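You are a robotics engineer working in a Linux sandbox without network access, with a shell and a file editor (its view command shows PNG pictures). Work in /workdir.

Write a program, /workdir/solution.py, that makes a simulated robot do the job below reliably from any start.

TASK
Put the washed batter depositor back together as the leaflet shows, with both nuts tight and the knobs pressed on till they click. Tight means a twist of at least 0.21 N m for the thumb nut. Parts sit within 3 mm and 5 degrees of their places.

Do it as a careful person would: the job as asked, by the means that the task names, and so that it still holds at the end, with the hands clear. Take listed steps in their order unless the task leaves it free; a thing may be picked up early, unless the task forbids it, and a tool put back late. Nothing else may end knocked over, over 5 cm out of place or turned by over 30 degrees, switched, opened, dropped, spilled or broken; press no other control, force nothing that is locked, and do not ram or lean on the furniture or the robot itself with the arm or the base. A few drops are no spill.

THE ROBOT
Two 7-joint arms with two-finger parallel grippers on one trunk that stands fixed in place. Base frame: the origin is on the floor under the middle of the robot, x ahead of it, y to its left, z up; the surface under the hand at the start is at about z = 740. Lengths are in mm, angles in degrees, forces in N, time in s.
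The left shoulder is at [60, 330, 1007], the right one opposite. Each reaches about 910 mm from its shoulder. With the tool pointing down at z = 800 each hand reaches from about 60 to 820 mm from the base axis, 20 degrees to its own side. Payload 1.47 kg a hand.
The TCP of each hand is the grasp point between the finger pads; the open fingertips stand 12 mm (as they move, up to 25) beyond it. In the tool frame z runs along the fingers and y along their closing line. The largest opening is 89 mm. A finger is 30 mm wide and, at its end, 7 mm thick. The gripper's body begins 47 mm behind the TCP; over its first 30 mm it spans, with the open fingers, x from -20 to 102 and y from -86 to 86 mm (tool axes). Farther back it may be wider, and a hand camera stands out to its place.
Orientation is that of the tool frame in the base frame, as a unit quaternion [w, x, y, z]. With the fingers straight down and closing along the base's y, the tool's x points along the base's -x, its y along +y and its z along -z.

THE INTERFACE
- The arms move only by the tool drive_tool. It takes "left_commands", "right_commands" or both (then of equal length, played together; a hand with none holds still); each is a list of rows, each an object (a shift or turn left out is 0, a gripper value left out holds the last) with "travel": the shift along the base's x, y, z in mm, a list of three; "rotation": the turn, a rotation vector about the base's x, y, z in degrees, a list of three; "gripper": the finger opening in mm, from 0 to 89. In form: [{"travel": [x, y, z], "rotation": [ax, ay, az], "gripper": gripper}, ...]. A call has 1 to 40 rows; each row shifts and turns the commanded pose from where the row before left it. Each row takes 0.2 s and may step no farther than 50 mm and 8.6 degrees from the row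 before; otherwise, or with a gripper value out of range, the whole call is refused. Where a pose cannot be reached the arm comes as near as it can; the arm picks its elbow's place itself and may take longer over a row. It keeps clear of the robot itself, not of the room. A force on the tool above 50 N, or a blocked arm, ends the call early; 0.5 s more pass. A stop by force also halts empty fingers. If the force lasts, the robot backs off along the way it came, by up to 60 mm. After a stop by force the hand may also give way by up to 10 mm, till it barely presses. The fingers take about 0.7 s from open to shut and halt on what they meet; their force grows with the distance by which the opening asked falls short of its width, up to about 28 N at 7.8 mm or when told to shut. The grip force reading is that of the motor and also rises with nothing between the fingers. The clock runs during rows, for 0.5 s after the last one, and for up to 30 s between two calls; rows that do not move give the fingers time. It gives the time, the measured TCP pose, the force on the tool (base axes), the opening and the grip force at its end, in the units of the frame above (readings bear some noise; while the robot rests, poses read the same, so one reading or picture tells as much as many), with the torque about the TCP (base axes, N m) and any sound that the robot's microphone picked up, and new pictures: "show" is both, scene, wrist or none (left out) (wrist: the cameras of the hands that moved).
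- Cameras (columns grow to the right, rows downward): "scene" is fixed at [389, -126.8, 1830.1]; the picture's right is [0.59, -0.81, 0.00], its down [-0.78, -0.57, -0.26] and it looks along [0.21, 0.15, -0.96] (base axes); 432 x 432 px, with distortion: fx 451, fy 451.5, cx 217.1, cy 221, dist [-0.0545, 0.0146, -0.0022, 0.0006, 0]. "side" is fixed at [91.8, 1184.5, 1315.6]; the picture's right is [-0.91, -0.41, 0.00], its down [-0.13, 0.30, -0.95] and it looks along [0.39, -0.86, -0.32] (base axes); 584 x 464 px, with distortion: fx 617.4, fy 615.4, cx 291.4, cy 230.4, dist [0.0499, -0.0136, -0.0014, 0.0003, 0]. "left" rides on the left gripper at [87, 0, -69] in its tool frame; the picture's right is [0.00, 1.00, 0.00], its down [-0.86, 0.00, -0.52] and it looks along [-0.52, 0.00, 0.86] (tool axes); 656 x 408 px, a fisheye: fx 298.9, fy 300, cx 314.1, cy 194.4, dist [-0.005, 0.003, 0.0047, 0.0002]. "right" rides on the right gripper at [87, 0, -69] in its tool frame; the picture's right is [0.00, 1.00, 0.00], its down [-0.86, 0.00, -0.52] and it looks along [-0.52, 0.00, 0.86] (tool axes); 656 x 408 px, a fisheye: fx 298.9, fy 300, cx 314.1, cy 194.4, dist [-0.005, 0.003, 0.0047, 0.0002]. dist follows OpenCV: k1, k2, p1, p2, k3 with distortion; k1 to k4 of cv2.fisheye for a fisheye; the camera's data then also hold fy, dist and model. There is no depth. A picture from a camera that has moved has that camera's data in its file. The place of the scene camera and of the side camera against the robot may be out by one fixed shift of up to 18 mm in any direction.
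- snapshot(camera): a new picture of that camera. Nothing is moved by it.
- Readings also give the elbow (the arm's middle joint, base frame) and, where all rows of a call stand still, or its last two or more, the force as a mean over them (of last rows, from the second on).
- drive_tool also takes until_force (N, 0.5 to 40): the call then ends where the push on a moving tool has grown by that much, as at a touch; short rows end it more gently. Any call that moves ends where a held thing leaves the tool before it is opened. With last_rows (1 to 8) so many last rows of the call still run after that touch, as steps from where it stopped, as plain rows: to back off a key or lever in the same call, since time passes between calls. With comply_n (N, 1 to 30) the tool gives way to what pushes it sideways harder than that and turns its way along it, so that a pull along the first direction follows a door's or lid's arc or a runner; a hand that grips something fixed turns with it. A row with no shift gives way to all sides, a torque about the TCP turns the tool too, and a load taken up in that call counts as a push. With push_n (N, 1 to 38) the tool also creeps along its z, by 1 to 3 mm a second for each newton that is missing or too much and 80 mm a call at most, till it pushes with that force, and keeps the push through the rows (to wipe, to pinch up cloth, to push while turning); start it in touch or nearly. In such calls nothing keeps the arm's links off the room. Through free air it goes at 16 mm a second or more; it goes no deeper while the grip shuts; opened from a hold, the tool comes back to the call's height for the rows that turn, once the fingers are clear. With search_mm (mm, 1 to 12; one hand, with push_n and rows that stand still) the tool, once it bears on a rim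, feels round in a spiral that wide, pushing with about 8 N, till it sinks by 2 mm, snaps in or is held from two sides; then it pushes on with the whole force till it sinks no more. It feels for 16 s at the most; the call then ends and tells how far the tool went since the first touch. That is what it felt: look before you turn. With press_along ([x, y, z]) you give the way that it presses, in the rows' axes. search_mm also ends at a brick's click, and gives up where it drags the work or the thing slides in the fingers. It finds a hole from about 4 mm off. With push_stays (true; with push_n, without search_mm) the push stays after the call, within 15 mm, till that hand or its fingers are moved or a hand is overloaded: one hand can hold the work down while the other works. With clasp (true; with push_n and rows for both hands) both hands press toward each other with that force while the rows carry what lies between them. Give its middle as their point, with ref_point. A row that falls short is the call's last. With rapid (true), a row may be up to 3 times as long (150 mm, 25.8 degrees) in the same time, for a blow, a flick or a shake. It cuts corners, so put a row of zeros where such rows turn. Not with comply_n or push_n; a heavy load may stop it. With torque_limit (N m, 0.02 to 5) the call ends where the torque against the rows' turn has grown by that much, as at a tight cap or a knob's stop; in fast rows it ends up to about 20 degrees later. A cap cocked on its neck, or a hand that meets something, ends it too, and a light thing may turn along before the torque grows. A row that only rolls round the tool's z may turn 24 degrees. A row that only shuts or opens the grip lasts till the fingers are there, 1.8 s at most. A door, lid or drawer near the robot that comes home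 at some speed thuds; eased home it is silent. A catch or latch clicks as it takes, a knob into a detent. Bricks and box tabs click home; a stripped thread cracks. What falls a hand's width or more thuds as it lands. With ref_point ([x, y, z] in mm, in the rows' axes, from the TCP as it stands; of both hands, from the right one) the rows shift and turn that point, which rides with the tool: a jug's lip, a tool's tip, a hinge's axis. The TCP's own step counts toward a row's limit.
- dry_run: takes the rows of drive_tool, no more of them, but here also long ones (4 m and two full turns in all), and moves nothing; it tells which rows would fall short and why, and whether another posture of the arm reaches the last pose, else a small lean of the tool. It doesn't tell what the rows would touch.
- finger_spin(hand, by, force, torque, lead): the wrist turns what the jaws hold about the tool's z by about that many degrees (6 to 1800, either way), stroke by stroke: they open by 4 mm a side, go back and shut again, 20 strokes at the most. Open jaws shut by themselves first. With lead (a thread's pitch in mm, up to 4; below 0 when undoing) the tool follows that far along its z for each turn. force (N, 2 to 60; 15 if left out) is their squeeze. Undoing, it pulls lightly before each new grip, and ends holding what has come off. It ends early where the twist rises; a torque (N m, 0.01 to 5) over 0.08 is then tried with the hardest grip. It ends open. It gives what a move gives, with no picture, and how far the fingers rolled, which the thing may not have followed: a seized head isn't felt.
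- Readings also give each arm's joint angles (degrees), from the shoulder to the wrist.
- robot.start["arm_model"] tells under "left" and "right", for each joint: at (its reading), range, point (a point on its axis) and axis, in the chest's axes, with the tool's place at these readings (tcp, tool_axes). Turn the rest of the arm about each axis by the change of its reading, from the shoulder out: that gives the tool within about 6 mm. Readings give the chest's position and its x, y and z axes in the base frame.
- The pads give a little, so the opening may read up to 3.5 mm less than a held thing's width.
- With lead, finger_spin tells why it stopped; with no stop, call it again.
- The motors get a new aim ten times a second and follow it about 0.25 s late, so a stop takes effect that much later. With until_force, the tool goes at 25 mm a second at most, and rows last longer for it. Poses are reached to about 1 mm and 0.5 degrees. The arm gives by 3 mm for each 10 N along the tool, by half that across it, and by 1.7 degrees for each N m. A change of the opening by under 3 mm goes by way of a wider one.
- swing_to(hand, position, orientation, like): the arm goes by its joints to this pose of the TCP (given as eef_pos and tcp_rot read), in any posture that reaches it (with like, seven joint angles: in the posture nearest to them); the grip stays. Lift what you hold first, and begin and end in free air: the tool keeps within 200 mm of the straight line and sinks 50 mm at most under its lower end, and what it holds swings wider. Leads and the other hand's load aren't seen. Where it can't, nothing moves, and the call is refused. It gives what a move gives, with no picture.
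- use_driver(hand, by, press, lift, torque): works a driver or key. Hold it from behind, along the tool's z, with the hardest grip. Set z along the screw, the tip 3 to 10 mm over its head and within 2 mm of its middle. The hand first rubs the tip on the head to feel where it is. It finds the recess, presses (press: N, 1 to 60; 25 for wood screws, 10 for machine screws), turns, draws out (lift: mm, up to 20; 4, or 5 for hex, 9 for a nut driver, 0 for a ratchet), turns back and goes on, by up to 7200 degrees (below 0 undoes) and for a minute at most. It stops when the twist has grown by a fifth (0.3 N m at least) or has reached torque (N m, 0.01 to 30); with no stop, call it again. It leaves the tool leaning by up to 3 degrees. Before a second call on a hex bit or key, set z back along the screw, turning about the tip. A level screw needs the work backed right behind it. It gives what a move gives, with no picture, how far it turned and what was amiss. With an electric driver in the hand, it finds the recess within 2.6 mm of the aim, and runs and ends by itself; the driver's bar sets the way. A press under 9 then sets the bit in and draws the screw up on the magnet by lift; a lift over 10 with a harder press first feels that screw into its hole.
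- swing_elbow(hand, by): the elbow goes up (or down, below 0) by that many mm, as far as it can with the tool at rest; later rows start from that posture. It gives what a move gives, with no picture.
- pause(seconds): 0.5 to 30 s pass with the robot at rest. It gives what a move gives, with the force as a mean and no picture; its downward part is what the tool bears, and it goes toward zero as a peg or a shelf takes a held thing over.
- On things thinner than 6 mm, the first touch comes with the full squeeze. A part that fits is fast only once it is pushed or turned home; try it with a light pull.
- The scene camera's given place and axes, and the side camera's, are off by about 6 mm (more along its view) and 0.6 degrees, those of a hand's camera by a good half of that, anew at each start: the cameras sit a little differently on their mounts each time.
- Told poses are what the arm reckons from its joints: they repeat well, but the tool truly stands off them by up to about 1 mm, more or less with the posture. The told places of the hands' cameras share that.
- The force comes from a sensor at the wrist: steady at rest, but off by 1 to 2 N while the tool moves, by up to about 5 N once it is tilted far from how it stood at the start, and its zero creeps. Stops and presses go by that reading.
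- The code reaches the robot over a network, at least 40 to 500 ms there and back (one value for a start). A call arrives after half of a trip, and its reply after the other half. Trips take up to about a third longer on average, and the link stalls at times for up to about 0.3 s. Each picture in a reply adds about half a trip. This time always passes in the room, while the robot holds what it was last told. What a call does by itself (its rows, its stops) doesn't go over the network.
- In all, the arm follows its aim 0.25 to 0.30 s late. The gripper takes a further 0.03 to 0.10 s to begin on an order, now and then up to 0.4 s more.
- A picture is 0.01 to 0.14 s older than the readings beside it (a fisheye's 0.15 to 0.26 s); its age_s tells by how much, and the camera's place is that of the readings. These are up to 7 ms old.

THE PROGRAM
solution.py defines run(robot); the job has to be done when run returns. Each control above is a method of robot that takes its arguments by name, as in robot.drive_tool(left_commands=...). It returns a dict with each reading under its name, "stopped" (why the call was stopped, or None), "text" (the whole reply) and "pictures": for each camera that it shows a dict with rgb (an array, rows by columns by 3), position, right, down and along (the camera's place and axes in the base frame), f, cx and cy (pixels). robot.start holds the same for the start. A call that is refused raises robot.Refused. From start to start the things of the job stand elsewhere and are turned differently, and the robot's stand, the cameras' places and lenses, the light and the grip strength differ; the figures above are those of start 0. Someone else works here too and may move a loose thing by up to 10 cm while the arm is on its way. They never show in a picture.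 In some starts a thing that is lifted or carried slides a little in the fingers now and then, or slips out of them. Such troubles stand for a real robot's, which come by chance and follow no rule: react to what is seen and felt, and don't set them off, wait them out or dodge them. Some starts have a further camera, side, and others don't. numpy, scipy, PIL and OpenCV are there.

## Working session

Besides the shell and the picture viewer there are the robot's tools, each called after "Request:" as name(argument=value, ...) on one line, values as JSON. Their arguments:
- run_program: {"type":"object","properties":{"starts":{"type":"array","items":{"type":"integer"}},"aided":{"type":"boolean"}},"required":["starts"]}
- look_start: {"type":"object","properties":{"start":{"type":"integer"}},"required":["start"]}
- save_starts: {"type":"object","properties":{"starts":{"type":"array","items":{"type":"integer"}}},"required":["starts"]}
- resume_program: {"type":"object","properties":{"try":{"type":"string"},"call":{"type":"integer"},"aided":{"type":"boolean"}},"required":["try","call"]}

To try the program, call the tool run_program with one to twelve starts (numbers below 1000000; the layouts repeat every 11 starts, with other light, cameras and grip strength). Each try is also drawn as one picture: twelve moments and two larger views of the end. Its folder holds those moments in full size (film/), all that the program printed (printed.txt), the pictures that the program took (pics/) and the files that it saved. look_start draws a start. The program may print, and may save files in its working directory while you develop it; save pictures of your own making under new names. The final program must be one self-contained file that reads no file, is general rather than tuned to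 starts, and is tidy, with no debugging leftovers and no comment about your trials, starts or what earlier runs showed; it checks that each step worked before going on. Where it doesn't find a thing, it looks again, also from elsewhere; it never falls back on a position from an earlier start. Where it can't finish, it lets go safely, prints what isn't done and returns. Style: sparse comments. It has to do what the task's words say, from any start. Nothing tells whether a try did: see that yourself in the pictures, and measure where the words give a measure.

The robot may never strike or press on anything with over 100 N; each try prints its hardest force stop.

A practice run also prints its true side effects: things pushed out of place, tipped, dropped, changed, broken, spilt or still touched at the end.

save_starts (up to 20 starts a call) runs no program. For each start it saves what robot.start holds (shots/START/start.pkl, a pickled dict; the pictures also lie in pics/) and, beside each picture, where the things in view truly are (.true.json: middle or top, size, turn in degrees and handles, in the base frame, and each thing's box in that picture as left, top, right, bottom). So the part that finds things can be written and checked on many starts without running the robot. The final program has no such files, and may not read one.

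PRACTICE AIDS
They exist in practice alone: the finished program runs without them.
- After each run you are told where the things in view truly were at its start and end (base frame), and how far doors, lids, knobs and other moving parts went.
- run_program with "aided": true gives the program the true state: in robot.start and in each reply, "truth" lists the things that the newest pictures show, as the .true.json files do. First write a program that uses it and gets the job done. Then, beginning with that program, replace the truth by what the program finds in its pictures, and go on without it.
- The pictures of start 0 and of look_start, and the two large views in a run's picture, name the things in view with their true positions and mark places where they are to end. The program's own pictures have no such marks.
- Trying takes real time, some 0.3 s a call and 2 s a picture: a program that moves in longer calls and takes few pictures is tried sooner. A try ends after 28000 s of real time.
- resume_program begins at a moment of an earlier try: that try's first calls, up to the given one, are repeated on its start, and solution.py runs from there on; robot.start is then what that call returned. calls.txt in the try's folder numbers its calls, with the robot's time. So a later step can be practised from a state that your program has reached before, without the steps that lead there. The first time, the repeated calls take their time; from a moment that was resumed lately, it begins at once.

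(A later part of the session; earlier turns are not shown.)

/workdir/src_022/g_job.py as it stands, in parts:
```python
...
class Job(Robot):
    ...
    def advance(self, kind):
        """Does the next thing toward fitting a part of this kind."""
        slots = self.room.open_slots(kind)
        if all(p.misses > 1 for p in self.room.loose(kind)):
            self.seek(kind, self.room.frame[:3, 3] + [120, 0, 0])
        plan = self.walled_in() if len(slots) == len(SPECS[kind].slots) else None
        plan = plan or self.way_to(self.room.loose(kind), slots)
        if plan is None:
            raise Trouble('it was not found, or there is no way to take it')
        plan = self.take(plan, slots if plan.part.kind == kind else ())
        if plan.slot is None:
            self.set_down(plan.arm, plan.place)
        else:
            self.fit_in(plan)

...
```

Request:
run_program(starts=[44,45,46,47,48,49,50,51,52,54])

```text
start 44: the program ran to its end; ended at 2702 s after 1083 calls; force stops 0; side effects: none; picture: runs/022_start44/film.png
truly, at the start (base frame, mm): nozzle middle [584.0, -50.0, 757.0], turned 10.0 degrees; seal ring middle [436.0, 208.0, 743.0], turned -164.0 degrees; barrel middle [502.0, 320.0, 772.0], turned 96.0 degrees; piston middle [505.0, 390.0, 792.0], turned -132.0 degrees; nozzle middle [537.0, 155.0, 762.0], turned 76.0 degrees; seal ring middle [446.0, -207.0, 743.0], turned 72.0 degrees; barrel middle [655.0, 441.0, 772.0], turned 47.0 degrees; piston middle [612.0, 361.0, 792.0], turned 122.0 degrees; nozzle middle [598.0, 49.0, 762.0], turned 139.0 degrees; seal ring middle [589.0, -5.0, 743.0], turned 10.0 degrees; barrel middle [736.0, 363.0, 772.0], turned -138.0 degrees; piston middle [770.0, 143.0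, 792.0], turned 53.0 degrees; clamp plate middle [678.0, -242.0, 760.0], turned 0.0 degrees; push bar middle [680.0, -315.0, 760.0], turned 6.0 degrees; knob middle [504.0, -138.0, 750.0], turned 168.0 degrees; knob middle [469.0, 96.0, 750.0], turned -28.0 degrees
truly, at the end (base frame, mm): nozzle middle [678.0, 20.0, 800.0], turned -136.0 degrees; seal ring middle [677.0, 82.0, 812.0], turned 89.0 degrees; barrel middle [678.0, 20.0, 847.0], turned 96.0 degrees; piston middle [505.0, 390.0, 792.0], turned -132.0 degrees; nozzle middle [678.0, 82.0, 800.0], turned -50.0 degrees; seal ring middle [677.0, -42.0, 812.0], turned 113.0 degrees; barrel middle [678.0, -41.0, 847.0], turned 28.0 degrees; piston middle [612.0, 361.0, 792.0], turned 122.0 degrees; nozzle middle [678.0, -42.0, 800.0], turned 110.0 degrees; seal ring middle [678.0, 19.0, 812.0], turned 19.0 degrees; barrel middle [677.0, 82.0, 847.0], turned -161.0 degrees; piston middle [770.0, 143.0, 792.0], turned 53.0 degrees; clamp plate middle [679.0, 20.0, 882.0], turned 89.0 degrees; push bar middle [680.0, -315.0, 760.0], turned 6.0 degrees; knob middle [504.0, -138.0, 750.0], turned 168.0 degrees; knob middle [469.0, 96.0, 750.0], turned -28.0 degrees

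start 45: the program ran to its end; ended at 2195 s after 887 calls; force stops 0; side effects: none; picture: runs/022_start45/film.png
truly, at the start (base frame, mm): nozzle middle [736.0, 509.0, 762.0], turned -55.0 degrees; seal ring middle [422.0, 70.0, 743.0], turned -41.0 degrees; barrel middle [808.0, 253.0, 772.0], turned -72.0 degrees; piston middle [514.0, 345.0, 792.0], turned -22.0 degrees; nozzle middle [557.0, 172.0, 762.0], turned -91.0 degrees; seal ring middle [614.0, 169.0, 743.0], turned 118.0 degrees; barrel middle [595.0, 559.0, 772.0], turned 148.0 degrees; piston middle [601.0, 452.0, 792.0], turned 102.0 degrees; nozzle middle [572.0, 243.0, 762.0], turned 39.0 degrees; seal ring middle [576.0, 288.0, 743.0], turned -164.0 degrees; barrel middle [449.0, 294.0, 772.0], turned 9.0 degrees; piston middle [445.0, 500.0, 792.0], turned -28.0 degrees; clamp plate middle [678.0, -142.0, 760.0], turned 0.0 degrees; push bar middle [660.0, -212.0, 760.0], turned 6.0 degrees; knob middle [593.0, 104.0, 750.0], turned -117.0 degrees; knob middle [542.0, -7.0, 750.0], turned -172.0 degrees
truly, at the end (base frame, mm): nozzle middle [677.0, 58.0, 800.0], turned 126.0 degrees; seal ring middle [677.0, 59.0, 812.0], turned -55.0 degrees; barrel middle [677.0, 59.0, 847.0], turned -160.0 degrees; piston middle [677.0, 59.0, 867.0], turned 8.0 degrees; nozzle middle [678.0, 121.0, 800.0], turned -76.0 degrees; seal ring middle [677.0, 183.0, 812.0], turned -2.0 degrees; barrel middle [678.0, 183.0, 847.0], turned 115.0 degrees; piston middle [678.0, 121.0, 867.0], turned 72.0 degrees; nozzle middle [678.0, 183.0, 800.0], turned 39.0 degrees; barrel middle [678.0, 121.0, 847.0], turned -13.0 degrees; piston middle [678.0, 184.0, 867.0], turned -66.0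 degrees; clamp plate middle [678.0, 121.0, 869.0], turned 90.0 degrees; push bar middle [677.0, 121.0, 904.0], turned 90.0 degrees; knob middle [678.0, 184.0, 918.0], turned -97.0 degrees; knob middle [678.0, 121.0, 918.0], turned 83.0 degrees; knob middle [677.0, 59.0, 918.0], turned 97.0 degrees

start 46: the program ran to its end; ended at 1419 s after 525 calls; force stops 0; side effects: none; picture: runs/022_start46/film.png
truly, at the start (base frame, mm): nozzle middle [753.0, 189.0, 762.0], turned 102.0 degrees; seal ring middle [378.0, 209.0, 743.0], turned -127.0 degrees; barrel middle [699.0, 382.0, 772.0], turned -135.0 degrees; piston middle [549.0, 554.0, 792.0], turned 26.0 degrees; nozzle middle [783.0, 89.0, 762.0], turned -153.0 degrees; seal ring middle [498.0, -107.0, 743.0], turned 9.0 degrees; barrel middle [547.0, 385.0, 772.0], turned -10.0 degrees; piston middle [530.0, 485.0, 792.0], turned -10.0 degrees; nozzle middle [663.0, 471.0, 762.0], turned 110.0 degrees; seal ring middle [580.0, -43.0, 743.0], turned -78.0 degrees; barrel middle [564.0, 197.0, 772.0], turned 93.0 degrees; piston middle [805.0, 357.0, 792.0], turned 85.0 degrees; clamp plate middle [678.0, -192.0, 760.0], turned 0.0 degrees; push bar middle [661.0, -259.0, 760.0], turned 3.0 degrees; knob middle [603.0, 102.0, 750.0], turned 70.0 degrees; knob middle [538.0, -301.0, 750.0], turned 52.0 degrees
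truly, at the end (base frame, mm): nozzle middle [678.0, 70.0, 800.0], turned -33.0 degrees; seal ring middle [678.0, 132.0, 812.0], turned 128.0 degrees; barrel middle [633.0, 278.0, 812.0], turned -149.0 degrees; piston middle [549.0, 554.0, 792.0], turned 26.0 degrees; nozzle middle [678.0, 8.0, 800.0], turned 124.0 degrees; seal ring middle [678.0, 8.0, 812.0], turned 48.0 degrees; barrel middle [677.0, 70.0, 847.0], turned -120.0 degrees; piston middle [530.0, 485.0, 792.0], turned -10.0 degrees; nozzle middle [678.0, 132.0, 800.0], turned 65.0 degrees; seal ring middle [678.0, 70.0, 812.0], turned -71.0 degrees; barrel middle [678.0, 132.0, 847.0], turned 85.0 degrees; piston middle [805.0, 357.0, 792.0], turned 85.0 degrees; clamp plate middle [678.0, -192.0, 760.0], turned 0.0 degrees; push bar middle [661.0, -259.0, 760.0], turned 3.0 degrees; knob middle [549.0, 127.0, 750.0], turned 47.0 degrees; knob middle [538.0, -301.0, 750.0], turned 52.0 degrees
    raise Trouble(f'a {kind} could not be fitted')
<run_path>.Trouble: a barrel could not be fitted

start 47: the program ran to its end; ended at 1084 s after 524 calls; force stops 0; side effects: none; picture: runs/022_start47/film.png
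truly, at the start (base frame, mm): nozzle middle [578.0, -95.0, 768.0], turned 97.0 degrees; seal ring middle [513.0, -103.0, 743.0], turned 115.0 degrees; barrel middle [683.0, 338.0, 772.0], turned 109.0 degrees; piston middle [417.0, -39.0, 792.0], turned -130.0 degrees; nozzle middle [795.0, 53.0, 762.0], turned -32.0 degrees; seal ring middle [508.0, -405.0, 743.0], turned 140.0 degrees; barrel middle [620.0, 202.0, 772.0], turned 176.0 degrees; piston middle [402.0, 183.0, 792.0], turned 89.0 degrees; nozzle middle [747.0, 218.0, 762.0], turned 160.0 degrees; seal ring middle [593.0, -101.0, 743.0], turned 180.0 degrees; barrel middle [475.0, 114.0, 772.0], turned 138.0 degrees; piston middle [860.0, 248.0, 792.0], turned 113.0 degrees; clamp plate middle [678.0, -392.0, 760.0], turned 0.0 degrees; push bar middle [654.0, -462.0, 760.0], turned 7.0 degrees; knob middle [568.0, 13.0, 750.0], turned -173.0 degrees; knob middle [588.0, -316.0, 750.0], turned -19.0 degrees
truly, at the end (base frame, mm): nozzle middle [679.0, -192.0, 800.0], turned 37.0 degrees; seal ring middle [678.0, -192.0, 812.0], turned 45.0 degrees; barrel middle [679.0, -68.0, 847.0], turned 42.0 degrees; piston middle [417.0, -39.0, 792.0], turned -130.0 degrees; nozzle middle [678.0, -130.0, 800.0], turned -175.0 degrees; seal ring middle [678.0, -130.0, 812.0], turned 53.0 degrees; barrel middle [315.0, -180.0, 762.0], turned 8.0 degrees; piston middle [402.0, 183.0, 792.0], turned 89.0 degrees; nozzle middle [679.0, -68.0, 800.0], turned 101.0 degrees; seal ring middle [678.0, -68.0, 812.0], turned 105.0 degrees; barrel middle [679.0, -130.0, 847.0], turned 153.0 degrees; piston middle [860.0, 248.0, 792.0], turned 113.0 degrees; clamp plate middle [678.0, -392.0, 760.0], turned 0.0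 degrees; push bar middle [654.0, -462.0, 760.0], turned 7.0 degrees; knob middle [568.0, 13.0, 750.0], turned -173.0 degrees; knob middle [588.0, -316.0, 750.0], turned -19.0 degrees
    raise Trouble(f'a {kind} could not be fitted')
<run_path>.Trouble: a barrel could not be fitted

start 48: the program ran to its end; ended at 2564 s after 1082 calls; force stops 0; side effects: none; picture: runs/022_start48/film.png
truly, at the start (base frame, mm): nozzle middle [486.0, 3.0, 762.0], turned 80.0 degrees; seal ring middle [491.0, -183.0, 743.0], turned -8.0 degrees; barrel middle [506.0, 99.0, 772.0], turned -45.0 degrees; piston middle [809.0, 269.0, 792.0], turned -174.0 degrees; nozzle middle [526.0, 338.0, 762.0], turned 178.0 degrees; seal ring middle [465.0, 181.0, 743.0], turned 2.0 degrees; barrel middle [737.0, 316.0, 772.0], turned 157.0 degrees; piston middle [732.0, 397.0, 792.0], turned -72.0 degrees; nozzle middle [735.0, 119.0, 762.0], turned -141.0 degrees; seal ring middle [437.0, 254.0, 743.0], turned -102.0 degrees; barrel middle [628.0, 304.0, 772.0], turned -91.0 degrees; piston middle [523.0, 402.0, 792.0], turned -2.0 degrees; clamp plate middle [678.0, -292.0, 760.0], turned 0.0 degrees; push bar middle [702.0, -358.0, 760.0], turned 2.0 degrees; knob middle [634.0, -206.0, 750.0], turned 84.0 degrees; knob middle [777.0, -150.0, 750.0], turned 52.0 degrees
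truly, at the end (base frame, mm): nozzle middle [678.0, -92.0, 800.0], turned 72.0 degrees; seal ring middle [677.0, -92.0, 812.0], turned -108.0 degrees; barrel middle [678.0, -93.0, 847.0], turned -127.0 degrees; piston middle [677.0, -29.0, 867.0], turned 73.0 degrees; nozzle middle [678.0, -30.0, 800.0], turned 26.0 degrees; seal ring middle [677.0, -30.0, 812.0], turned -3.0 degrees; barrel middle [677.0, 32.0, 847.0], turned 109.0 degrees; piston middle [678.0, -93.0, 867.0], turned 61.0 degrees; nozzle middle [678.0, 32.0, 800.0], turned -72.0 degrees; seal ring middle [677.0, 32.0, 812.0], turned -154.0 degrees; barrel middle [677.0, -30.0, 847.0], turned -77.0 degrees; piston middle [678.0, 32.0, 867.0], turned -25.0 degrees; clamp plate middle [678.0, -30.0, 869.0], turned 90.0 degrees; push bar middle [678.0, -30.0, 904.0], turned 90.0 degrees; knob middle [677.0, -29.0, 918.0], turned -66.0 degrees; knob middle [773.0, -59.0, 751.0], turned 78.0 degrees
e
    raise Trouble(f'a {kind} could not be fitted')
<run_path>.Trouble: a knob could not be fitted

start 49: the program ran to its end; ended at 1054 s after 544 calls; force stops 0; side effects: none; picture: runs/022_start49/film.png
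truly, at the start (base frame, mm): nozzle middle [615.0, 232.0, 762.0], turned 73.0 degrees; seal ring middle [788.0, 28.0, 743.0], turned -160.0 degrees; barrel middle [536.0, 135.0, 772.0], turned 66.0 degrees; piston middle [446.0, 245.0, 792.0], turned 101.0 degrees; nozzle middle [761.0, 104.0, 762.0], turned -167.0 degrees; seal ring middle [777.0, 265.0, 743.0], turned 145.0 degrees; barrel middle [537.0, 254.0, 772.0], turned 84.0 degrees; piston middle [651.0, 478.0, 792.0], turned -56.0 degrees; nozzle middle [754.0, 251.0, 762.0], turned 139.0 degrees; seal ring middle [568.0, 421.0, 743.0], turned -85.0 degrees; barrel middle [664.0, 616.0, 772.0], turned 91.0 degrees; piston middle [822.0, 411.0, 792.0], turned -31.0 degrees; clamp plate middle [678.0, -142.0, 760.0], turned 0.0 degrees; push bar middle [658.0, -207.0, 760.0], turned 1.0 degrees; knob middle [449.0, 149.0, 750.0], turned 175.0 degrees; knob middle [598.0, -64.0, 750.0], turned -50.0 degrees
truly, at the end (base frame, mm): nozzle middle [678.0, 183.0, 800.0], turned -138.0 degrees; seal ring middle [678.0, 182.0, 812.0], turned 126.0 degrees; barrel middle [678.0, 120.0, 847.0], turned 60.0 degrees; piston middle [446.0, 245.0, 792.0], turned 101.0 degrees; nozzle middle [679.0, 120.0, 800.0], turned 110.0 degrees; seal ring middle [679.0, 58.0, 812.0], turned 53.0 degrees; barrel middle [678.0, 183.0, 847.0], turned 87.0 degrees; piston middle [651.0, 478.0, 792.0], turned -56.0 degrees; nozzle middle [678.0, 58.0, 800.0], turned -26.0 degrees; seal ring middle [678.0, 119.0, 812.0], turned -113.0 degrees; barrel middle [487.0, 122.0, 762.0], turned 100.0 degrees; piston middle [822.0, 411.0, 792.0], turned -31.0 degrees; clamp plate middle [605.0, 41.0, 756.0], turned 100.0 degrees;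 push bar middle [658.0, -207.0, 760.0], turned 1.0 degrees; knob middle [449.0, 149.0, 750.0], turned 175.0 degrees; knob middle [601.0, -65.0, 750.0], turned -45.0 degrees

    raise Trouble(f'a {kind} could not be fitted')
<run_path>.Trouble: a plate could not be fitted

start 50: the program ran to its end; ended at 2651 s after 1129 calls; force stops 0; side effects: none; picture: runs/022_start50/film.png
truly, at the start (base frame, mm): nozzle middle [476.0, 123.0, 762.0], turned 135.0 degrees; seal ring middle [742.0, -88.0, 743.0], turned 90.0 degrees; barrel middle [775.0, 324.0, 772.0], turned 118.0 degrees; piston middle [695.0, 330.0, 792.0], turned -175.0 degrees; nozzle middle [566.0, -18.0, 762.0], turned 59.0 degrees; seal ring middle [583.0, 288.0, 743.0], turned 72.0 degrees; barrel middle [700.0, 394.0, 772.0], turned 99.0 degrees; piston middle [613.0, 482.0, 792.0], turned 148.0 degrees; nozzle middle [627.0, 360.0, 762.0], turned 111.0 degrees; seal ring middle [516.0, 224.0, 743.0], turned 89.0 degrees; barrel middle [835.0, 187.0, 772.0], turned -159.0 degrees; piston middle [481.0, 295.0, 792.0], turned 116.0 degrees; clamp plate middle [678.0, -292.0, 760.0], turned 0.0 degrees; push bar middle [678.0, -359.0, 760.0], turned -2.0 degrees; knob middle [778.0, -217.0, 750.0], turned 29.0 degrees; knob middle [828.0, -131.0, 750.0], turned -141.0 degrees
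truly, at the end (base frame, mm): nozzle middle [678.0, 31.0, 800.0], turned 143.0 degrees; seal ring middle [679.0, -92.0, 812.0], turned 8.0 degrees; barrel middle [678.0, -30.0, 847.0], turned 84.0 degrees; piston middle [678.0, 31.0, 867.0], turned -93.0 degrees; nozzle middle [678.0, -92.0, 800.0], turned -1.0 degrees; seal ring middle [678.0, -30.0, 812.0], turned 115.0 degrees; barrel middle [678.0, 31.0, 847.0], turned 103.0 degrees; piston middle [678.0, -92.0, 867.0], turned -135.0 degrees; nozzle middle [678.0, -29.0, 800.0], turned 13.0 degrees; seal ring middle [678.0, 31.0, 812.0], turned -6.0 degrees; barrel middle [678.0, -92.0, 847.0], turned 155.0 degrees; piston middle [678.0, -29.0, 867.0], turned 113.0 degrees; clamp plate middle [679.0, -30.0, 869.0], turned 90.0 degrees; push bar middle [621.0, -357.0, 760.0], turned 11.0 degrees; knob middle [778.0, -217.0, 750.0], turned 29.0 degrees; knob middle [828.0, -131.0, 750.0], turned -141.0 degrees
le
    raise Trouble(f'a {kind} could not be fitted')
<run_path>.Trouble: a bar could not be fitted

start 51: the program ran to its end; ended at 128 s after 68 calls; force stops 1, the hardest at 50 N; side effects: dp barrel0 is still touched; picture: runs/022_start51/film.png
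truly, at the start (base frame, mm): nozzle middle [454.0, 30.0, 762.0], turned 110.0 degrees; seal ring middle [541.0, -89.0, 743.0], turned 19.0 degrees; barrel middle [520.0, 174.0, 772.0], turned 133.0 degrees; piston middle [564.0, 540.0, 792.0], turned 38.0 degrees; nozzle middle [599.0, 431.0, 762.0], turned 138.0 degrees; seal ring middle [584.0, 56.0, 743.0], turned 72.0 degrees; barrel middle [387.0, 133.0, 772.0], turned 26.0 degrees; piston middle [782.0, 203.0, 792.0], turned 133.0 degrees; nozzle middle [740.0, 74.0, 762.0], turned 152.0 degrees; seal ring middle [438.0, -134.0, 743.0], turned -40.0 degrees; barrel middle [754.0, 396.0, 772.0], turned -92.0 degrees; piston middle [692.0, 368.0, 792.0], turned 172.0 degrees; clamp plate middle [678.0, -192.0, 760.0], turned 0.0 degrees; push bar middle [677.0, -266.0, 760.0], turned -1.0 degrees; knob middle [791.0, -89.0, 750.0], turned -94.0 degrees; knob middle [470.0, -53.0, 750.0], turned -60.0 degrees
truly, at the end (base frame, mm): nozzle middle [454.0, 30.0, 762.0], turned 110.0 degrees; seal ring middle [541.0, -89.0, 743.0], turned 19.0 degrees; barrel middle [521.0, 175.0, 772.0], turned 133.0 degrees; piston middle [564.0, 540.0, 792.0], turned 38.0 degrees; nozzle middle [599.0, 431.0, 762.0], turned 138.0 degrees; seal ring middle [584.0, 56.0, 743.0], turned 72.0 degrees; barrel middle [387.0, 133.0, 772.0], turned 26.0 degrees; piston middle [782.0, 203.0, 792.0], turned 133.0 degrees; nozzle middle [740.0, 74.0, 762.0], turned 152.0 degrees; seal ring middle [438.0, -134.0, 743.0], turned -40.0 degrees; barrel middle [754.0, 396.0, 772.0], turned -92.0 degrees; piston middle [692.0, 368.0, 792.0], turned 172.0 degrees; clamp plate middle [678.0, -192.0, 760.0], turned 0.0 degrees; push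 bar middle [677.0, -266.0, 760.0], turned -1.0 degrees; knob middle [791.0, -89.0, 750.0], turned -94.0 degrees; knob middle [470.0, -53.0, 750.0], turned -60.0 degrees
ts limit at 50 N (the readings are from after the stop); the commanded pose is now the measured one

start 52: the program ran to its end; ended at 2316 s after 877 calls; force stops 0; side effects: none; picture: runs/022_start52/film.png
truly, at the start (base frame, mm): nozzle middle [523.0, 453.0, 762.0], turned 56.0 degrees; seal ring middle [760.0, 232.0, 743.0], turned -130.0 degrees; barrel middle [451.0, 228.0, 772.0], turned 71.0 degrees; piston middle [785.0, 418.0, 792.0], turned -121.0 degrees; nozzle middle [596.0, 138.0, 762.0], turned 176.0 degrees; seal ring middle [557.0, 203.0, 743.0], turned 118.0 degrees; barrel middle [763.0, 152.0, 772.0], turned -159.0 degrees; piston middle [667.0, 436.0, 792.0], turned 102.0 degrees; nozzle middle [546.0, 69.0, 762.0], turned 71.0 degrees; seal ring middle [568.0, -56.0, 743.0], turned 44.0 degrees; barrel middle [492.0, 361.0, 772.0], turned 48.0 degrees; piston middle [613.0, 549.0, 792.0], turned 5.0 degrees; clamp plate middle [677.0, -197.0, 760.0], turned -1.0 degrees; push bar middle [692.0, -271.0, 760.0], turned -2.0 degrees; knob middle [738.0, -116.0, 750.0], turned 53.0 degrees; knob middle [763.0, 80.0, 750.0], turned 150.0 degrees
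truly, at the end (base frame, mm): nozzle middle [678.0, 131.0, 800.0], turned 18.0 degrees; seal ring middle [679.0, 7.0, 812.0], turned -118.0 degrees; barrel middle [678.0, 69.0, 847.0], turned 67.0 degrees; piston middle [785.0, 418.0, 792.0], turned -121.0 degrees; nozzle middle [678.0, 69.0, 800.0], turned 48.0 degrees; seal ring middle [678.0, 131.0, 812.0], turned 119.0 degrees; barrel middle [678.0, 7.0, 847.0], turned -14.0 degrees; piston middle [667.0, 436.0, 792.0], turned 102.0 degrees; nozzle middle [678.0, 7.0, 800.0], turned -140.0 degrees; seal ring middle [678.0, 70.0, 812.0], turned -39.0 degrees; barrel middle [678.0, 131.0, 847.0], turned 33.0 degrees; piston middle [613.0, 549.0, 792.0], turned 5.0 degrees; clamp plate middle [678.0, 70.0, 869.0], turned 90.0 degrees; push bar middle [692.0, -271.0, 760.0], turned -2.0 degrees; knob middle [738.0, -116.0, 750.0], turned 53.0 degrees; knob middle [436.0, 111.0, 750.0], turned 39.0 degrees
le
    raise Trouble(f'a {kind} could not be fitted')
<run_path>.Trouble: a nut could not be fitted

start 54: the program ran to its end; ended at 2049 s after 932 calls; force stops 0; side effects: none; picture: runs/022_start54/film.png
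truly, at the start (base frame, mm): nozzle middle [734.0, 143.0, 762.0], turned -152.0 degrees; seal ring middle [782.0, 38.0, 743.0], turned 134.0 degrees; barrel middle [576.0, 379.0, 772.0], turned 151.0 degrees; piston middle [423.0, 240.0, 792.0], turned 72.0 degrees; nozzle middle [581.0, 213.0, 762.0], turned -159.0 degrees; seal ring middle [390.0, 371.0, 743.0], turned -40.0 degrees; barrel middle [708.0, 458.0, 772.0], turned 124.0 degrees; piston middle [847.0, 464.0, 792.0], turned 161.0 degrees; nozzle middle [492.0, 237.0, 762.0], turned -135.0 degrees; seal ring middle [505.0, -170.0, 743.0], turned -180.0 degrees; barrel middle [827.0, 214.0, 772.0], turned 35.0 degrees; piston middle [638.0, 500.0, 792.0], turned 82.0 degrees; clamp plate middle [678.0, -192.0, 760.0], turned 0.0 degrees; push bar middle [661.0, -267.0, 760.0], turned 7.0 degrees; knob middle [501.0, -269.0, 750.0], turned 47.0 degrees; knob middle [775.0, -95.0, 750.0], turned -142.0 degrees
truly, at the end (base frame, mm): nozzle middle [677.0, 8.0, 800.0], turned 33.0 degrees; seal ring middle [677.0, 70.0, 812.0], turned -174.0 degrees; barrel middle [677.0, 131.0, 847.0], turned 129.0 degrees; piston middle [423.0, 240.0, 792.0], turned 72.0 degrees; nozzle middle [677.0, 131.0, 800.0], turned -151.0 degrees; seal ring middle [678.0, 132.0, 812.0], turned -130.0 degrees; barrel middle [677.0, 70.0, 847.0], turned 63.0 degrees; piston middle [847.0, 464.0, 792.0], turned 161.0 degrees; nozzle middle [677.0, 70.0, 800.0], turned 160.0 degrees; seal ring middle [676.0, 8.0, 812.0], turned -134.0 degrees; barrel middle [677.0, 11.0, 848.0], turned -40.0 degrees; piston middle [638.0, 500.0, 792.0], turned 82.0 degrees; clamp plate middle [675.0, -14.0, 889.0], turned 54.0 degrees;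 push bar middle [661.0, -267.0, 760.0], turned 7.0 degrees; knob middle [501.0, -269.0, 750.0], turned 47.0 degrees; knob middle [775.0, -95.0, 750.0], turned -142.0 degrees

    raise Trouble(f'a {kind} could not be fitted')
<run_path>.Trouble: a plate could not be fitted
```

```bash
cd /workdir; for r in runs/022*; do echo "== $r"; grep "TROUBLE\|DROP\|REFUSED\|Error" $r/log.txt | grep -v "it slipped" | sed -e 's/TROUBLE //' -e 's/it was not found, or there is no way to take it/NOWAY/' -e 's/DROP \([a-z]*\).*/[\1]/' | cut -c1-34 | paste -sd';' | cut -c1-700; done; ./C 022_start51 56 70 | cut -c1-190
```

```text
== runs/022_start44
221 [ring];314 [barrel];330 [barrel];401 [plate];537 NOWAY;669 NOWAY;801 NOWAY;934 NOWAY;1066 NOWAY
== runs/022_start45
116 [ring];134 [nozzle];246 [ring];395 [barrel];472 [nut];523 [nut];598 it has slid too far;611 it is not where it was;703 [piston];721 [piston];854 [knob]
== runs/022_start46
85 [knob];146 it has moved;294 [barrel];316 [barrel];374 it is not where it was;405 NOWAY;413 NOWAY;421 NOWAY;429 NOWAY;437 NOWAY;445 NOWAY;453 NOWAY;461 NOWAY;469 it is not where it was;486 NOWAY;493 it is not where it was;512 it is not where it was
== runs/022_start47
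105 [nut];113 there is no room for the finge;188 [nozzle];411 [barrel];433 NOWAY;441 NOWAY;449 NOWAY;457 NOWAY;465 NOWAY;473 NOWAY;481 NOWAY;489 NOWAY;497 NOWAY;505 NOWAY;513 NOWAY;521 NOWAY
== runs/022_start48
80 it has moved;98 [nut];167 [nozzle];264 [ring];364 [barrel];434 [barrel];452 it has moved;539 [nut];696 [piston];701 again it has slid too far;806 [bar];834 [bar];892 [knob];916 [knob];983 NOWAY;991 NOWAY;999 NOWAY;1007 NOWAY;1015 NOWAY;1023 NOWAY;1031 NOWAY;1039 NOWAY;1047 NOWAY;1055 NOWAY;1063 NOWAY;1071 NOWAY;1079 NOWAY
== runs/022_start49
138 [nozzle];300 [barrel];323 [barrel];375 [plate];398 NOWAY;411 NOWAY;424 NOWAY;437 NOWAY;450 NOWAY;463 NOWAY;476 NOWAY;489 NOWAY;502 NOWAY;515 NOWAY;528 NOWAY;541 NOWAY
== runs/022_start50
241 it has moved;289 [barrel];360 [barrel];423 [nut];439 [nut];619 [piston];700 the fingers met something;709 the fingers met something;750 it is not where it was;792 it is not where it was;824 it is not where it was;856 it is not where it was;888 it is not where it was;952 the hand met something;964 the hand met something;1001 it is not where it was;1084 the hand met something;1094 the fingers met something
== runs/022_start51

== runs/022_start52
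105 [knob];146 [nut];196 [nozzle];371 [barrel];390 [barrel];580 [nut];639 it does not go into its place;702 it does not go into its place;763 it does not go into its place;805 the nut did not tighten;818 NOWAY;826 NOWAY;834 NOWAY;842 NOWAY;850 NOWAY;858 NOWAY;866 NOWAY;874 NOWAY
== runs/022_start54
100 [nozzle];118 [nozzle];246 [ring];349 [barrel];451 [plate];490 it is not where it was;497 it is not where it was;564 it is not where it was;571 it is not where it was;638 it is not where it was;645 it is not where it was;715 it is not where it was;722 it is not where it was;789 it is not where it was;796 it is not where it was;863 it is not where it was;870 it is not where it was
56     drive l 3  [766.1, 183.3, 974.8] F [-0.1, -0.1, -0.2] w 88.8 0.1 E 310  
57     drive l 2 {'show': 'wrist'} [766.1, 183.3, 974.7] F [-0.1, -0.2, -0.3] w 88.8 0.0 E 310  
58     drive l 8  [685.5, 400.8, 974.7] F [-0.1, -0.5, -0.2] w 88.8 0.0 E 348  
59     drive l 2 {'show': 'wrist'} [685.7, 400.5, 974.7] F [0.0, -0.3, -0.1] w 88.8 0.0 E 347  
60     drive l 4  [685.9, 401.2, 929.9] F [-0.1, -0.1, -0.3] w 88.8 0.0 E 350  
61     drive l 10  [499.5, 159.2, 930.3] F [-0.1, -0.1, -0.2] w 88.8 0.0 E 309  
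62     drive l 1  [500.1, 159.1, 930.4] F [0.0, -0.2, -0.4] w 88.8 0.1 E 310  
63     drive l 2 {'show': 'wrist'} [500.1, 159.2, 930.5] F [0.0, -0.3, -0.4] w 88.8 0.1 E 310  
64     drive l 1  [500.1, 159.2, 930.5] F [0.0, -0.4, -0.5] w 60.0 0.0 E 310  
65     drive l 2 {'show': 'wrist'} [500.1, 159.2, 930.5] F [0.0, -0.4, -0.3] w 60.0 0.0 E 310  
66     drive l 1  [500.1, 159.1, 930.5] F [0.0, -0.5, -0.3] w 30.0 0.2 E 310  
67     drive l 2 {'show': 'wrist'} [500.1, 159.2, 930.5] F [-0.1, -0.5, -0.4] w 30.0 0.1 E 310  
68     drive l 6  [500.6, 159.4, 828.3] F [0.0, -0.2, 1.3] w 34.4 0.4 E 306 stopped in row 5 (left hand): the force on the tool passed its limit at 50 N (the readings are from after the stop
68 Traceback (most recent call last):
68 cpu 7.56
```

```bash
cd /workdir && wc -l src/*.py dev.py && cat build.sh && cat src/a_geom.py
```

```text
   268 src/a_geom.py
   271 src/b_vision.py
   216 src/c_arm.py
   310 src/d_room.py
   232 src/e_plan.py
   189 src/f_job.py
   373 src/g_job.py
   106 dev.py
  1965 total
#!/bin/bash
# build.sh [UNTIL] [run call]
cd /workdir; cat src/[a-y]_*.py dev.py > solution.py
echo "UNTIL = '$1'" >> solution.py
if [ -n "$2" ]; then echo "RESUME = ('$2', $3)" >> solution.py; else echo "RESUME = None" >> solution.py; fi
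echo "CAP, DROPS = ${CAP:-2600}, ${DROPS:-None}" >> solution.py
python3 -m pyflakes solution.py 2>/dev/null; python3 -c "import ast;ast.parse(open('solution.py').read())"
"""Puts the batter depositor together with two arms and their wrist cameras."""
from collections import namedtuple
from copy import copy

import cv2
import numpy as np
from scipy.optimize import linear_sum_assignment
from scipy.spatial.transform import Rotation

UP = np.array([0.0, 0.0, 1.0])
TABLE = 740.0
ZONE = (240.0, 960.0, -720.0, 780.0)


class Trouble(Exception):
    """A move, a grip or a check did not go as it should."""


# ---------------------------------------------------------------- geometry

def unit(v):
    return v / (np.linalg.norm(v, axis=-1, keepdims=True) + 1e-12)


def wrap(angle):
    return (angle + 180.0) % 360.0 - 180.0


def pose(at=(0, 0, 0), turn=np.eye(3)):
    T = np.eye(4)
    T[:3, :3], T[:3, 3] = turn, at
    return T


def spin(vector):
    return Rotation.from_rotvec(vector, degrees=True).as_matrix()


def turn_of(R):
    return Rotation.from_matrix(R).as_rotvec(degrees=True)


def apply(T, points):
    return np.asarray(points) @ T[:3, :3].T + T[:3, 3]


def raised(T, by):
    return pose(UP * by) @ T


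def lean_of(T):
    return np.degrees(np.arccos(np.clip(T[2, 2], -1, 1)))


def tool_axes(psi, tilt):
    """Fingers down, the camera toward the bearing psi, the fingers leaning that way by tilt."""
    u = np.array([np.cos(np.radians(psi)), np.sin(np.radians(psi)), 0.0])
    c, s = np.cos(np.radians(tilt)), np.sin(np.radians(tilt))
    return np.column_stack([u * c + UP * s, [u[1], -u[0], 0.0], u * s - UP * c])


def tool_angles(T):
    return (np.degrees(np.arctan2(T[0, 1], -T[1, 1])), np.degrees(np.arctan2(T[2, 0], -T[2, 2])))


def circle(r, z, x=0.0, y=0.0, n=40):
    a = np.arange(n) * 2 * np.pi / n
    return np.column_stack([x + r * np.cos(a), y + r * np.sin(a), np.full(n, float(z))])


def lathe(*profile, y=0.0):
    return np.vstack([circle(r, z, 0.0, y) for r, z in profile])


def block(xs, ys, zs):
    return np.array([[x, y, z] for x in xs for y in ys for z in zs], float)


def slab(width, length, *zs):
    return block((-width / 2, width / 2), (-length / 2, length / 2), zs)


class Shape:
    """Convex solids that show, listed from the bottom up; round marks on top of and under them; solids that hardly show."""

    def __init__(self, colour, solids, marks=(), faint=(), face=None, under=()):
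        self.colour, self.solids, self.bulk, self.face = colour, solids, solids + list(faint), face or self
        self.marks = [(*mark, 1) for mark in marks] + [(*mark, -1) for mark in under]
        self.points, self.all_points = np.vstack(solids), np.vstack(self.bulk)
        self.middle = (self.points.min(0) + self.points.max(0)) / 2
        self.radius = np.hypot(*self.points[:, :2].T).max()
        self.height = self.all_points[:, 2].max()

    def resting(self, level, lean=0.0, bearing=0.0):
        """Its pose on a level surface, with its middle over the origin."""
        R = spin(UP * bearing) @ spin([0, lean, 0])
        return pose([*-(R @ self.middle)[:2], level - (self.all_points @ R[2]).min()], R)

    def outline(self, T, eye, count=70):
        """Points of the edges seen from the eye, with their outward normals."""
        eye = apply(np.linalg.inv(T), eye)
        w = unit(self.middle - eye)
        u = unit(np.cross(w, [0.6, 0.8, 0.01]))
        basis = np.column_stack([u, np.cross(w, u), w])

        def flat(points):
            q = (points - eye) @ basis
            return q[:, :2] / np.maximum(q[:, 2:], 1.0)

        def hull(points):
            return points[cv2.convexHull(np.float32(flat(points) * 100), returnPoints=False).ravel()]

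        loops = [hull(s) for s in self.solids]
        edges = [(i, loop, 1) for i, loop in enumerate(loops)]
        edges += [(i, hull(mark), -1) for i, mark, facing in self.marks if facing * unit(eye - mark.mean(0))[2] > 0.15]
        sides = [np.roll(loop, -1, 0) - loop for _, loop, _ in edges]
        lengths = [np.linalg.norm(s, axis=1) for s in sides]
        step = sum(n.sum() for n in lengths) / count
        points, normals = [], []
        for (i, loop, sign), side, length in zip(edges, sides, lengths):
            ends = np.cumsum(length)
            n = max(10, int(ends[-1] / step))
            s = (np.arange(n) + 0.5) * ends[-1] / n
            k = np.searchsorted(ends, s)
            p = loop[k] + side[k] * (1 - (ends[k] - s) / length[k])[:, None]
            normal = unit(np.cross(side[k], p - eye)) * sign
            probe, seen = flat(p + normal), np.ones(n, bool)
            for j, other in enumerate(loops):
                if (i - j) * w[2] > 0 or (j != i and self.colour and sign > 0):
                    a = flat(other)
                    d, q = np.roll(a, -1, 0) - a, probe[:, None] - a
                    seen &= (d[:, 0] * q[..., 1] - d[:, 1] * q[..., 0]).min(1) < 0
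            points.append(p[seen])
            normals.append(normal[seen])
        return apply(T, np.vstack(points)), np.vstack(normals) @ T[:3, :3].T


PITCH, STUD = 62.0, 122.0
SHELF, POST_TOP, STUD_TOP = 66.0, 125.0, 149.0
SLOTS = (-PITCH, 0.0, PITCH)
POSTS = [lathe((7.5, 6), (7.5, POST_TOP), y=y) for y in (-STUD, STUD)]
STUDS = [lathe((4, POST_TOP), (4, STUD_TOP), y=y) for y in (-STUD, STUD)]
FRAME_TOPS = [slab(90.1, 300.2, 6.9), slab(60.4, 276.3, SHELF)]
FRAME = Shape('metal', FRAME_TOPS)
FRAME_EDGES = Shape(None, FRAME_TOPS + POSTS + STUDS,
                    [(1, circle(15.4, SHELF, 0, y)) for y in SLOTS]
                    + [(0, circle(3.6, 8.5, x, y)) for x in (-36, 36) for y in (-142, 142)])
RING = lathe((17.8, 0), (18.4, 0.6), (18.4, 5.2), (17.6, 6))
KNOB = lathe((12, 0.4), (12, 17.3), (8, 21))
SHAFT = lathe((7.5, 16), (7.5, 85))
PLATE_HOLES = [(0, circle(19.65, 8, 0, y)) for y in SLOTS]
SHAPES = {
    'nozzle': Shape('teal', [lathe((5, 0), (15, 20), (15, 28)), lathe((22.9, 28), (22.9, 42.8), (21, 44))],
                    face=Shape(None, [lathe((23.2, 27.8), (23.2, 43.5), (20.8, 44))],
                               [(0, circle(19.6, 41.6)), (0, circle(7.8, 30.4))])),
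    'ring': Shape('red', [RING], face=Shape(None, [RING], [(0, circle(7.8, 5.9))])),
    'barrel': Shape('white', [lathe((23, 45), (23, 50))], faint=[lathe((19, 0), (19, 64))],
                    face=Shape(None, [lathe((23.2, 43.7), (23.2, 50))])),
    'plate': Shape('metal', [slab(54, 276, 8.0)], PLATE_HOLES, [slab(54, 276, 0.0)],
                   Shape(None, [slab(54, 276, 0.0, 8.0)], PLATE_HOLES + [(0, circle(4.6, 8, 0, y)) for y in (-STUD, STUD)])),
    'nut': Shape('yellow', [lathe((8, 0), (8, 6)), lathe((13.6, 6.5), (13.6, 18))],
                 face=Shape(None, [circle(13.6, 17.9)], [(0, circle(4, 17.9))])),
    'piston': Shape('white', [lathe((15.5, 13), (15.5, 16)), SHAFT], faint=[lathe((15.5, 0), (15.5, 13)), lathe((4, 85), (4, 105))],
                    face=Shape(None, [lathe((15.4, 13.8), (15.4, 16.3)), SHAFT, lathe((4, 85), (4, 104.3)), circle(2.8, 104.8)])),
    'bar': Shape('dark', [slab(24, 160, 0.0, 8.0)],
                 face=Shape(None, [slab(24, 160, 0.0, 8.0)], [(0, circle(4.5, 8, 0, y)) for y in SLOTS])),
    'knob': Shape('red', [KNOB], face=Shape(None, [KNOB])),
}

# the edges by which a part is known from any side
ALL_ROUND = {
    'barrel': Shape(None, [lathe((19, 0), (19, 43)), lathe((23.2, 43.7), (23.2, 50))]),
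    'nut': Shape(None, [lathe((8, 0), (8, 6)), lathe((13.7, 6.2), (13.7, 17.9))], [(1, circle(4, 17.9)), (1, circle(13.6, 17.9))],
                 under=[(0, circle(4, 0)), (0, circle(8, 0)), (1, circle(13.6, 6.2))]),
    'knob': Shape(None, [KNOB], [(0, circle(8, 21))], under=[(0, circle(4, 0)), (0, circle(12, 0))]),
}
IN_PLACE = {'ring': Shape(None, [circle(7.8, 5.9)]),
            'piston': Shape(None, [lathe((7.5, 66), (7.5, 85)), lathe((4, 85), (4, 104.3)), circle(2.8, 104.8)])}

# width, grip: the part's width and height where it is gripped; floor: what the fingers stay above; depth: most pad
# beyond the grip; tilt: most lean of the tool when fitting; seat: the part's height on the frame; entry: length of
# the fit; slots: its places along the frame; leans: how it may lie once it has fallen
Spec = namedtuple('Spec', 'width grip floor depth tilt seat entry slots leans')
SPECS = {
    'nozzle': Spec(46, 38.0, 28, 8, 62, 38.0, 28, SLOTS, (59, 180)),
    'ring': Spec(37, 4.5, 0, 3, 13, 69.0, 13, SLOTS, ()),
    'barrel': Spec(38, 58.0, 50, 7, 36, 75.0, 7, SLOTS, (85, 180)),
    'plate': Spec(54, 4.0, -9, 7, 36, 125.0, 24, (0.0,), ()),
    'nut': Spec(28, 12.0, 3, 7, 0, 133.0, 16, (-STUD, STUD), (49, 90, 180)),
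    'piston': Spec(15, 78.0, 65, 11, 42, 75.0, 64, SLOTS, (96,)),
    'bar': Spec(24, 4.0, -9, 7, 36, 160.0, 20, (0.0,), ()),
    'knob': Spec(24, 12.0, 1, 9, 36, 168.0, 12, SLOTS, (90, 180)),
}
FALLEN_GRIPS = {'nozzle': (46, 36.0), 'barrel': (46, 47.0), 'nut': (28, 12.0), 'piston': (15, 72.0), 'knob': (24, 10.0)}
# where along a lying part the fingers may catch hold of it, and how far past its axis they then reach
CATCHES = {'nozzle': ((30, 6),), 'barrel': ((32, 7), (14, 7), (50, 7)), 'nut': ((10, 6),), 'knob': ((10, 6),),
           'piston': ((8, -9), (8, 6), (50, 5), (85, 4))}
FLAT, FASTENERS = ('plate', 'bar'), ('nut', 'knob')
# points at which a part shows its own colour from above
BARE = {'nozzle': circle(13, 31), 'ring': circle(11, 6), 'barrel': circle(21.3, 50), 'nut': circle(8.5, 18), 'knob': circle(5, 21),
        'piston': block([0], [0], np.arange(70, 100, 2)),
        'plate': block((-18, 0, 18), (-105, -92, -31, 31, 92, 105), [8]), 'bar': block((-7, 0, 7), (-73, -45, -18, 18, 45, 73), [8])}
REST_TOP = 16.0


# ---------------------------------------------------------------- the gripper

CAMERA_MOUNT = pose((86.7, -0.1, -69.56), np.array([[0, -0.8558, -0.5173], [1, 0, 0], [0, -0.5173, 0.8558]]))


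def fingertip(width):
    """How far the fingertips stand beyond the TCP at this opening."""
    return np.sqrt(55.0 ** 2 - (35.465 - (88.8 - width) / 2) ** 2) - 30.0


def gripper_boxes(width):
    """The fingers' boxes and the body's boxes in the tool frame, as (x, y, z) ranges."""
    y, z = width / 2, fingertip(width)
    finger = [((-15.3, 15.3), (y, y + 7.5), (z - 38, z)),
              ((-9, 9), (y + 7, y + 14.5), (z - 38, z - 9)),
              ((-15, 15), (y, y + 22), (z - 50, z - 36)),
              ((-15, 15), (y + 8, min(y + 51, 87)), (-66, z - 47))]
    fingers = finger + [(xs, (-ys[1], -ys[0]), zs) for xs, ys, zs in finger]
    body = [((-24, 27), (-50, 50), (-100, -49)), ((-38, 38), (-52, 52), (-150, -100)), ((-61, -30), (-17, 17), (-122, -82)),
            ((72, 111), (-15, 15), (-96, -56)), ((30, 80), (-9, 9), (-130, -78)), ((-46, 46), (-54, 54), (-290, -150))]
    return fingers, body


def skin(box, step):
    """Points spread over the faces of a box."""
    ticks = [np.linspace(a, b, int(np.ceil((b - a) / step)) + 1) for a, b in box]
    points = np.stack(np.meshgrid(*ticks), -1).reshape(-1, 3)
    return points[(np.isclose(points, points.min(0)) | np.isclose(points, points.max(0))).any(1)]


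FINGER_LINES = [((-15.2, 0.4, -33), (-15.2, 0.4, -5), (0, -1, 0), 12),
                ((-11, 0.4, -0.7), (11, 0.4, -0.7), (0, -1, 0), 12),
                ((15.0, 3, -1.3), (15.0, 6, -1.3), (0, 0, 1), 4),
                ((15.45, 7.3, -2), (15.45, 7.3, -9), (0, 1, 0), 5),
                ((7.5, 14.3, -15), (7.5, 14.3, -27), (0, 1, 0), 7)]


def finger_edges(width):
    """The fingers' edges that the hand's own camera sees, with their outward normals."""
    tip = np.array([0, width / 2 - 0.004 * (88.8 - width), fingertip(width)])
    points, normals = [], []
    for mirror in (np.array([1, 1, 1.0]), np.array([1, -1, 1.0])):
        for a, b, out, n in FINGER_LINES:
            p = (np.linspace(a, b, n) + tip) * mirror
            normal = unit(np.cross(p[-1] - p[0], p - CAMERA_MOUNT[:3, 3]))
            points.append(p)
            normals.append(normal * np.sign(normal @ (out * mirror))[:, None])
    return np.vstack(points), np.vstack(normals)


def hold(kind, width, height, tilt, limits):
    """The tool's pose in a part's frame for a grip at this tilt, with as much pad on the part as the limits allow.

    Each limit is the tool's tilt over a surface and the grip's height above that surface."""
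    side, depth = np.meshgrid(np.arange(-14, 14.1, 0.5), np.arange(0.5, SPECS[kind].depth + 0.1, 0.5))
    worth = np.minimum(15.3 - abs(side), 10) * depth - 0.01 * abs(side)
    for angle, room in limits:
        t = np.radians(angle)
        worth *= 15.3 * abs(np.sin(t)) + side * np.sin(t) + depth * np.cos(t) < room - 1.49
    if not worth.any():
        return None
    R, k = tool_axes(90 if kind in FLAT else 0, tilt), worth.argmax()
    return pose(UP * height - R @ [side.flat[k], 0, fingertip(width) - depth.flat[k]], R)
```

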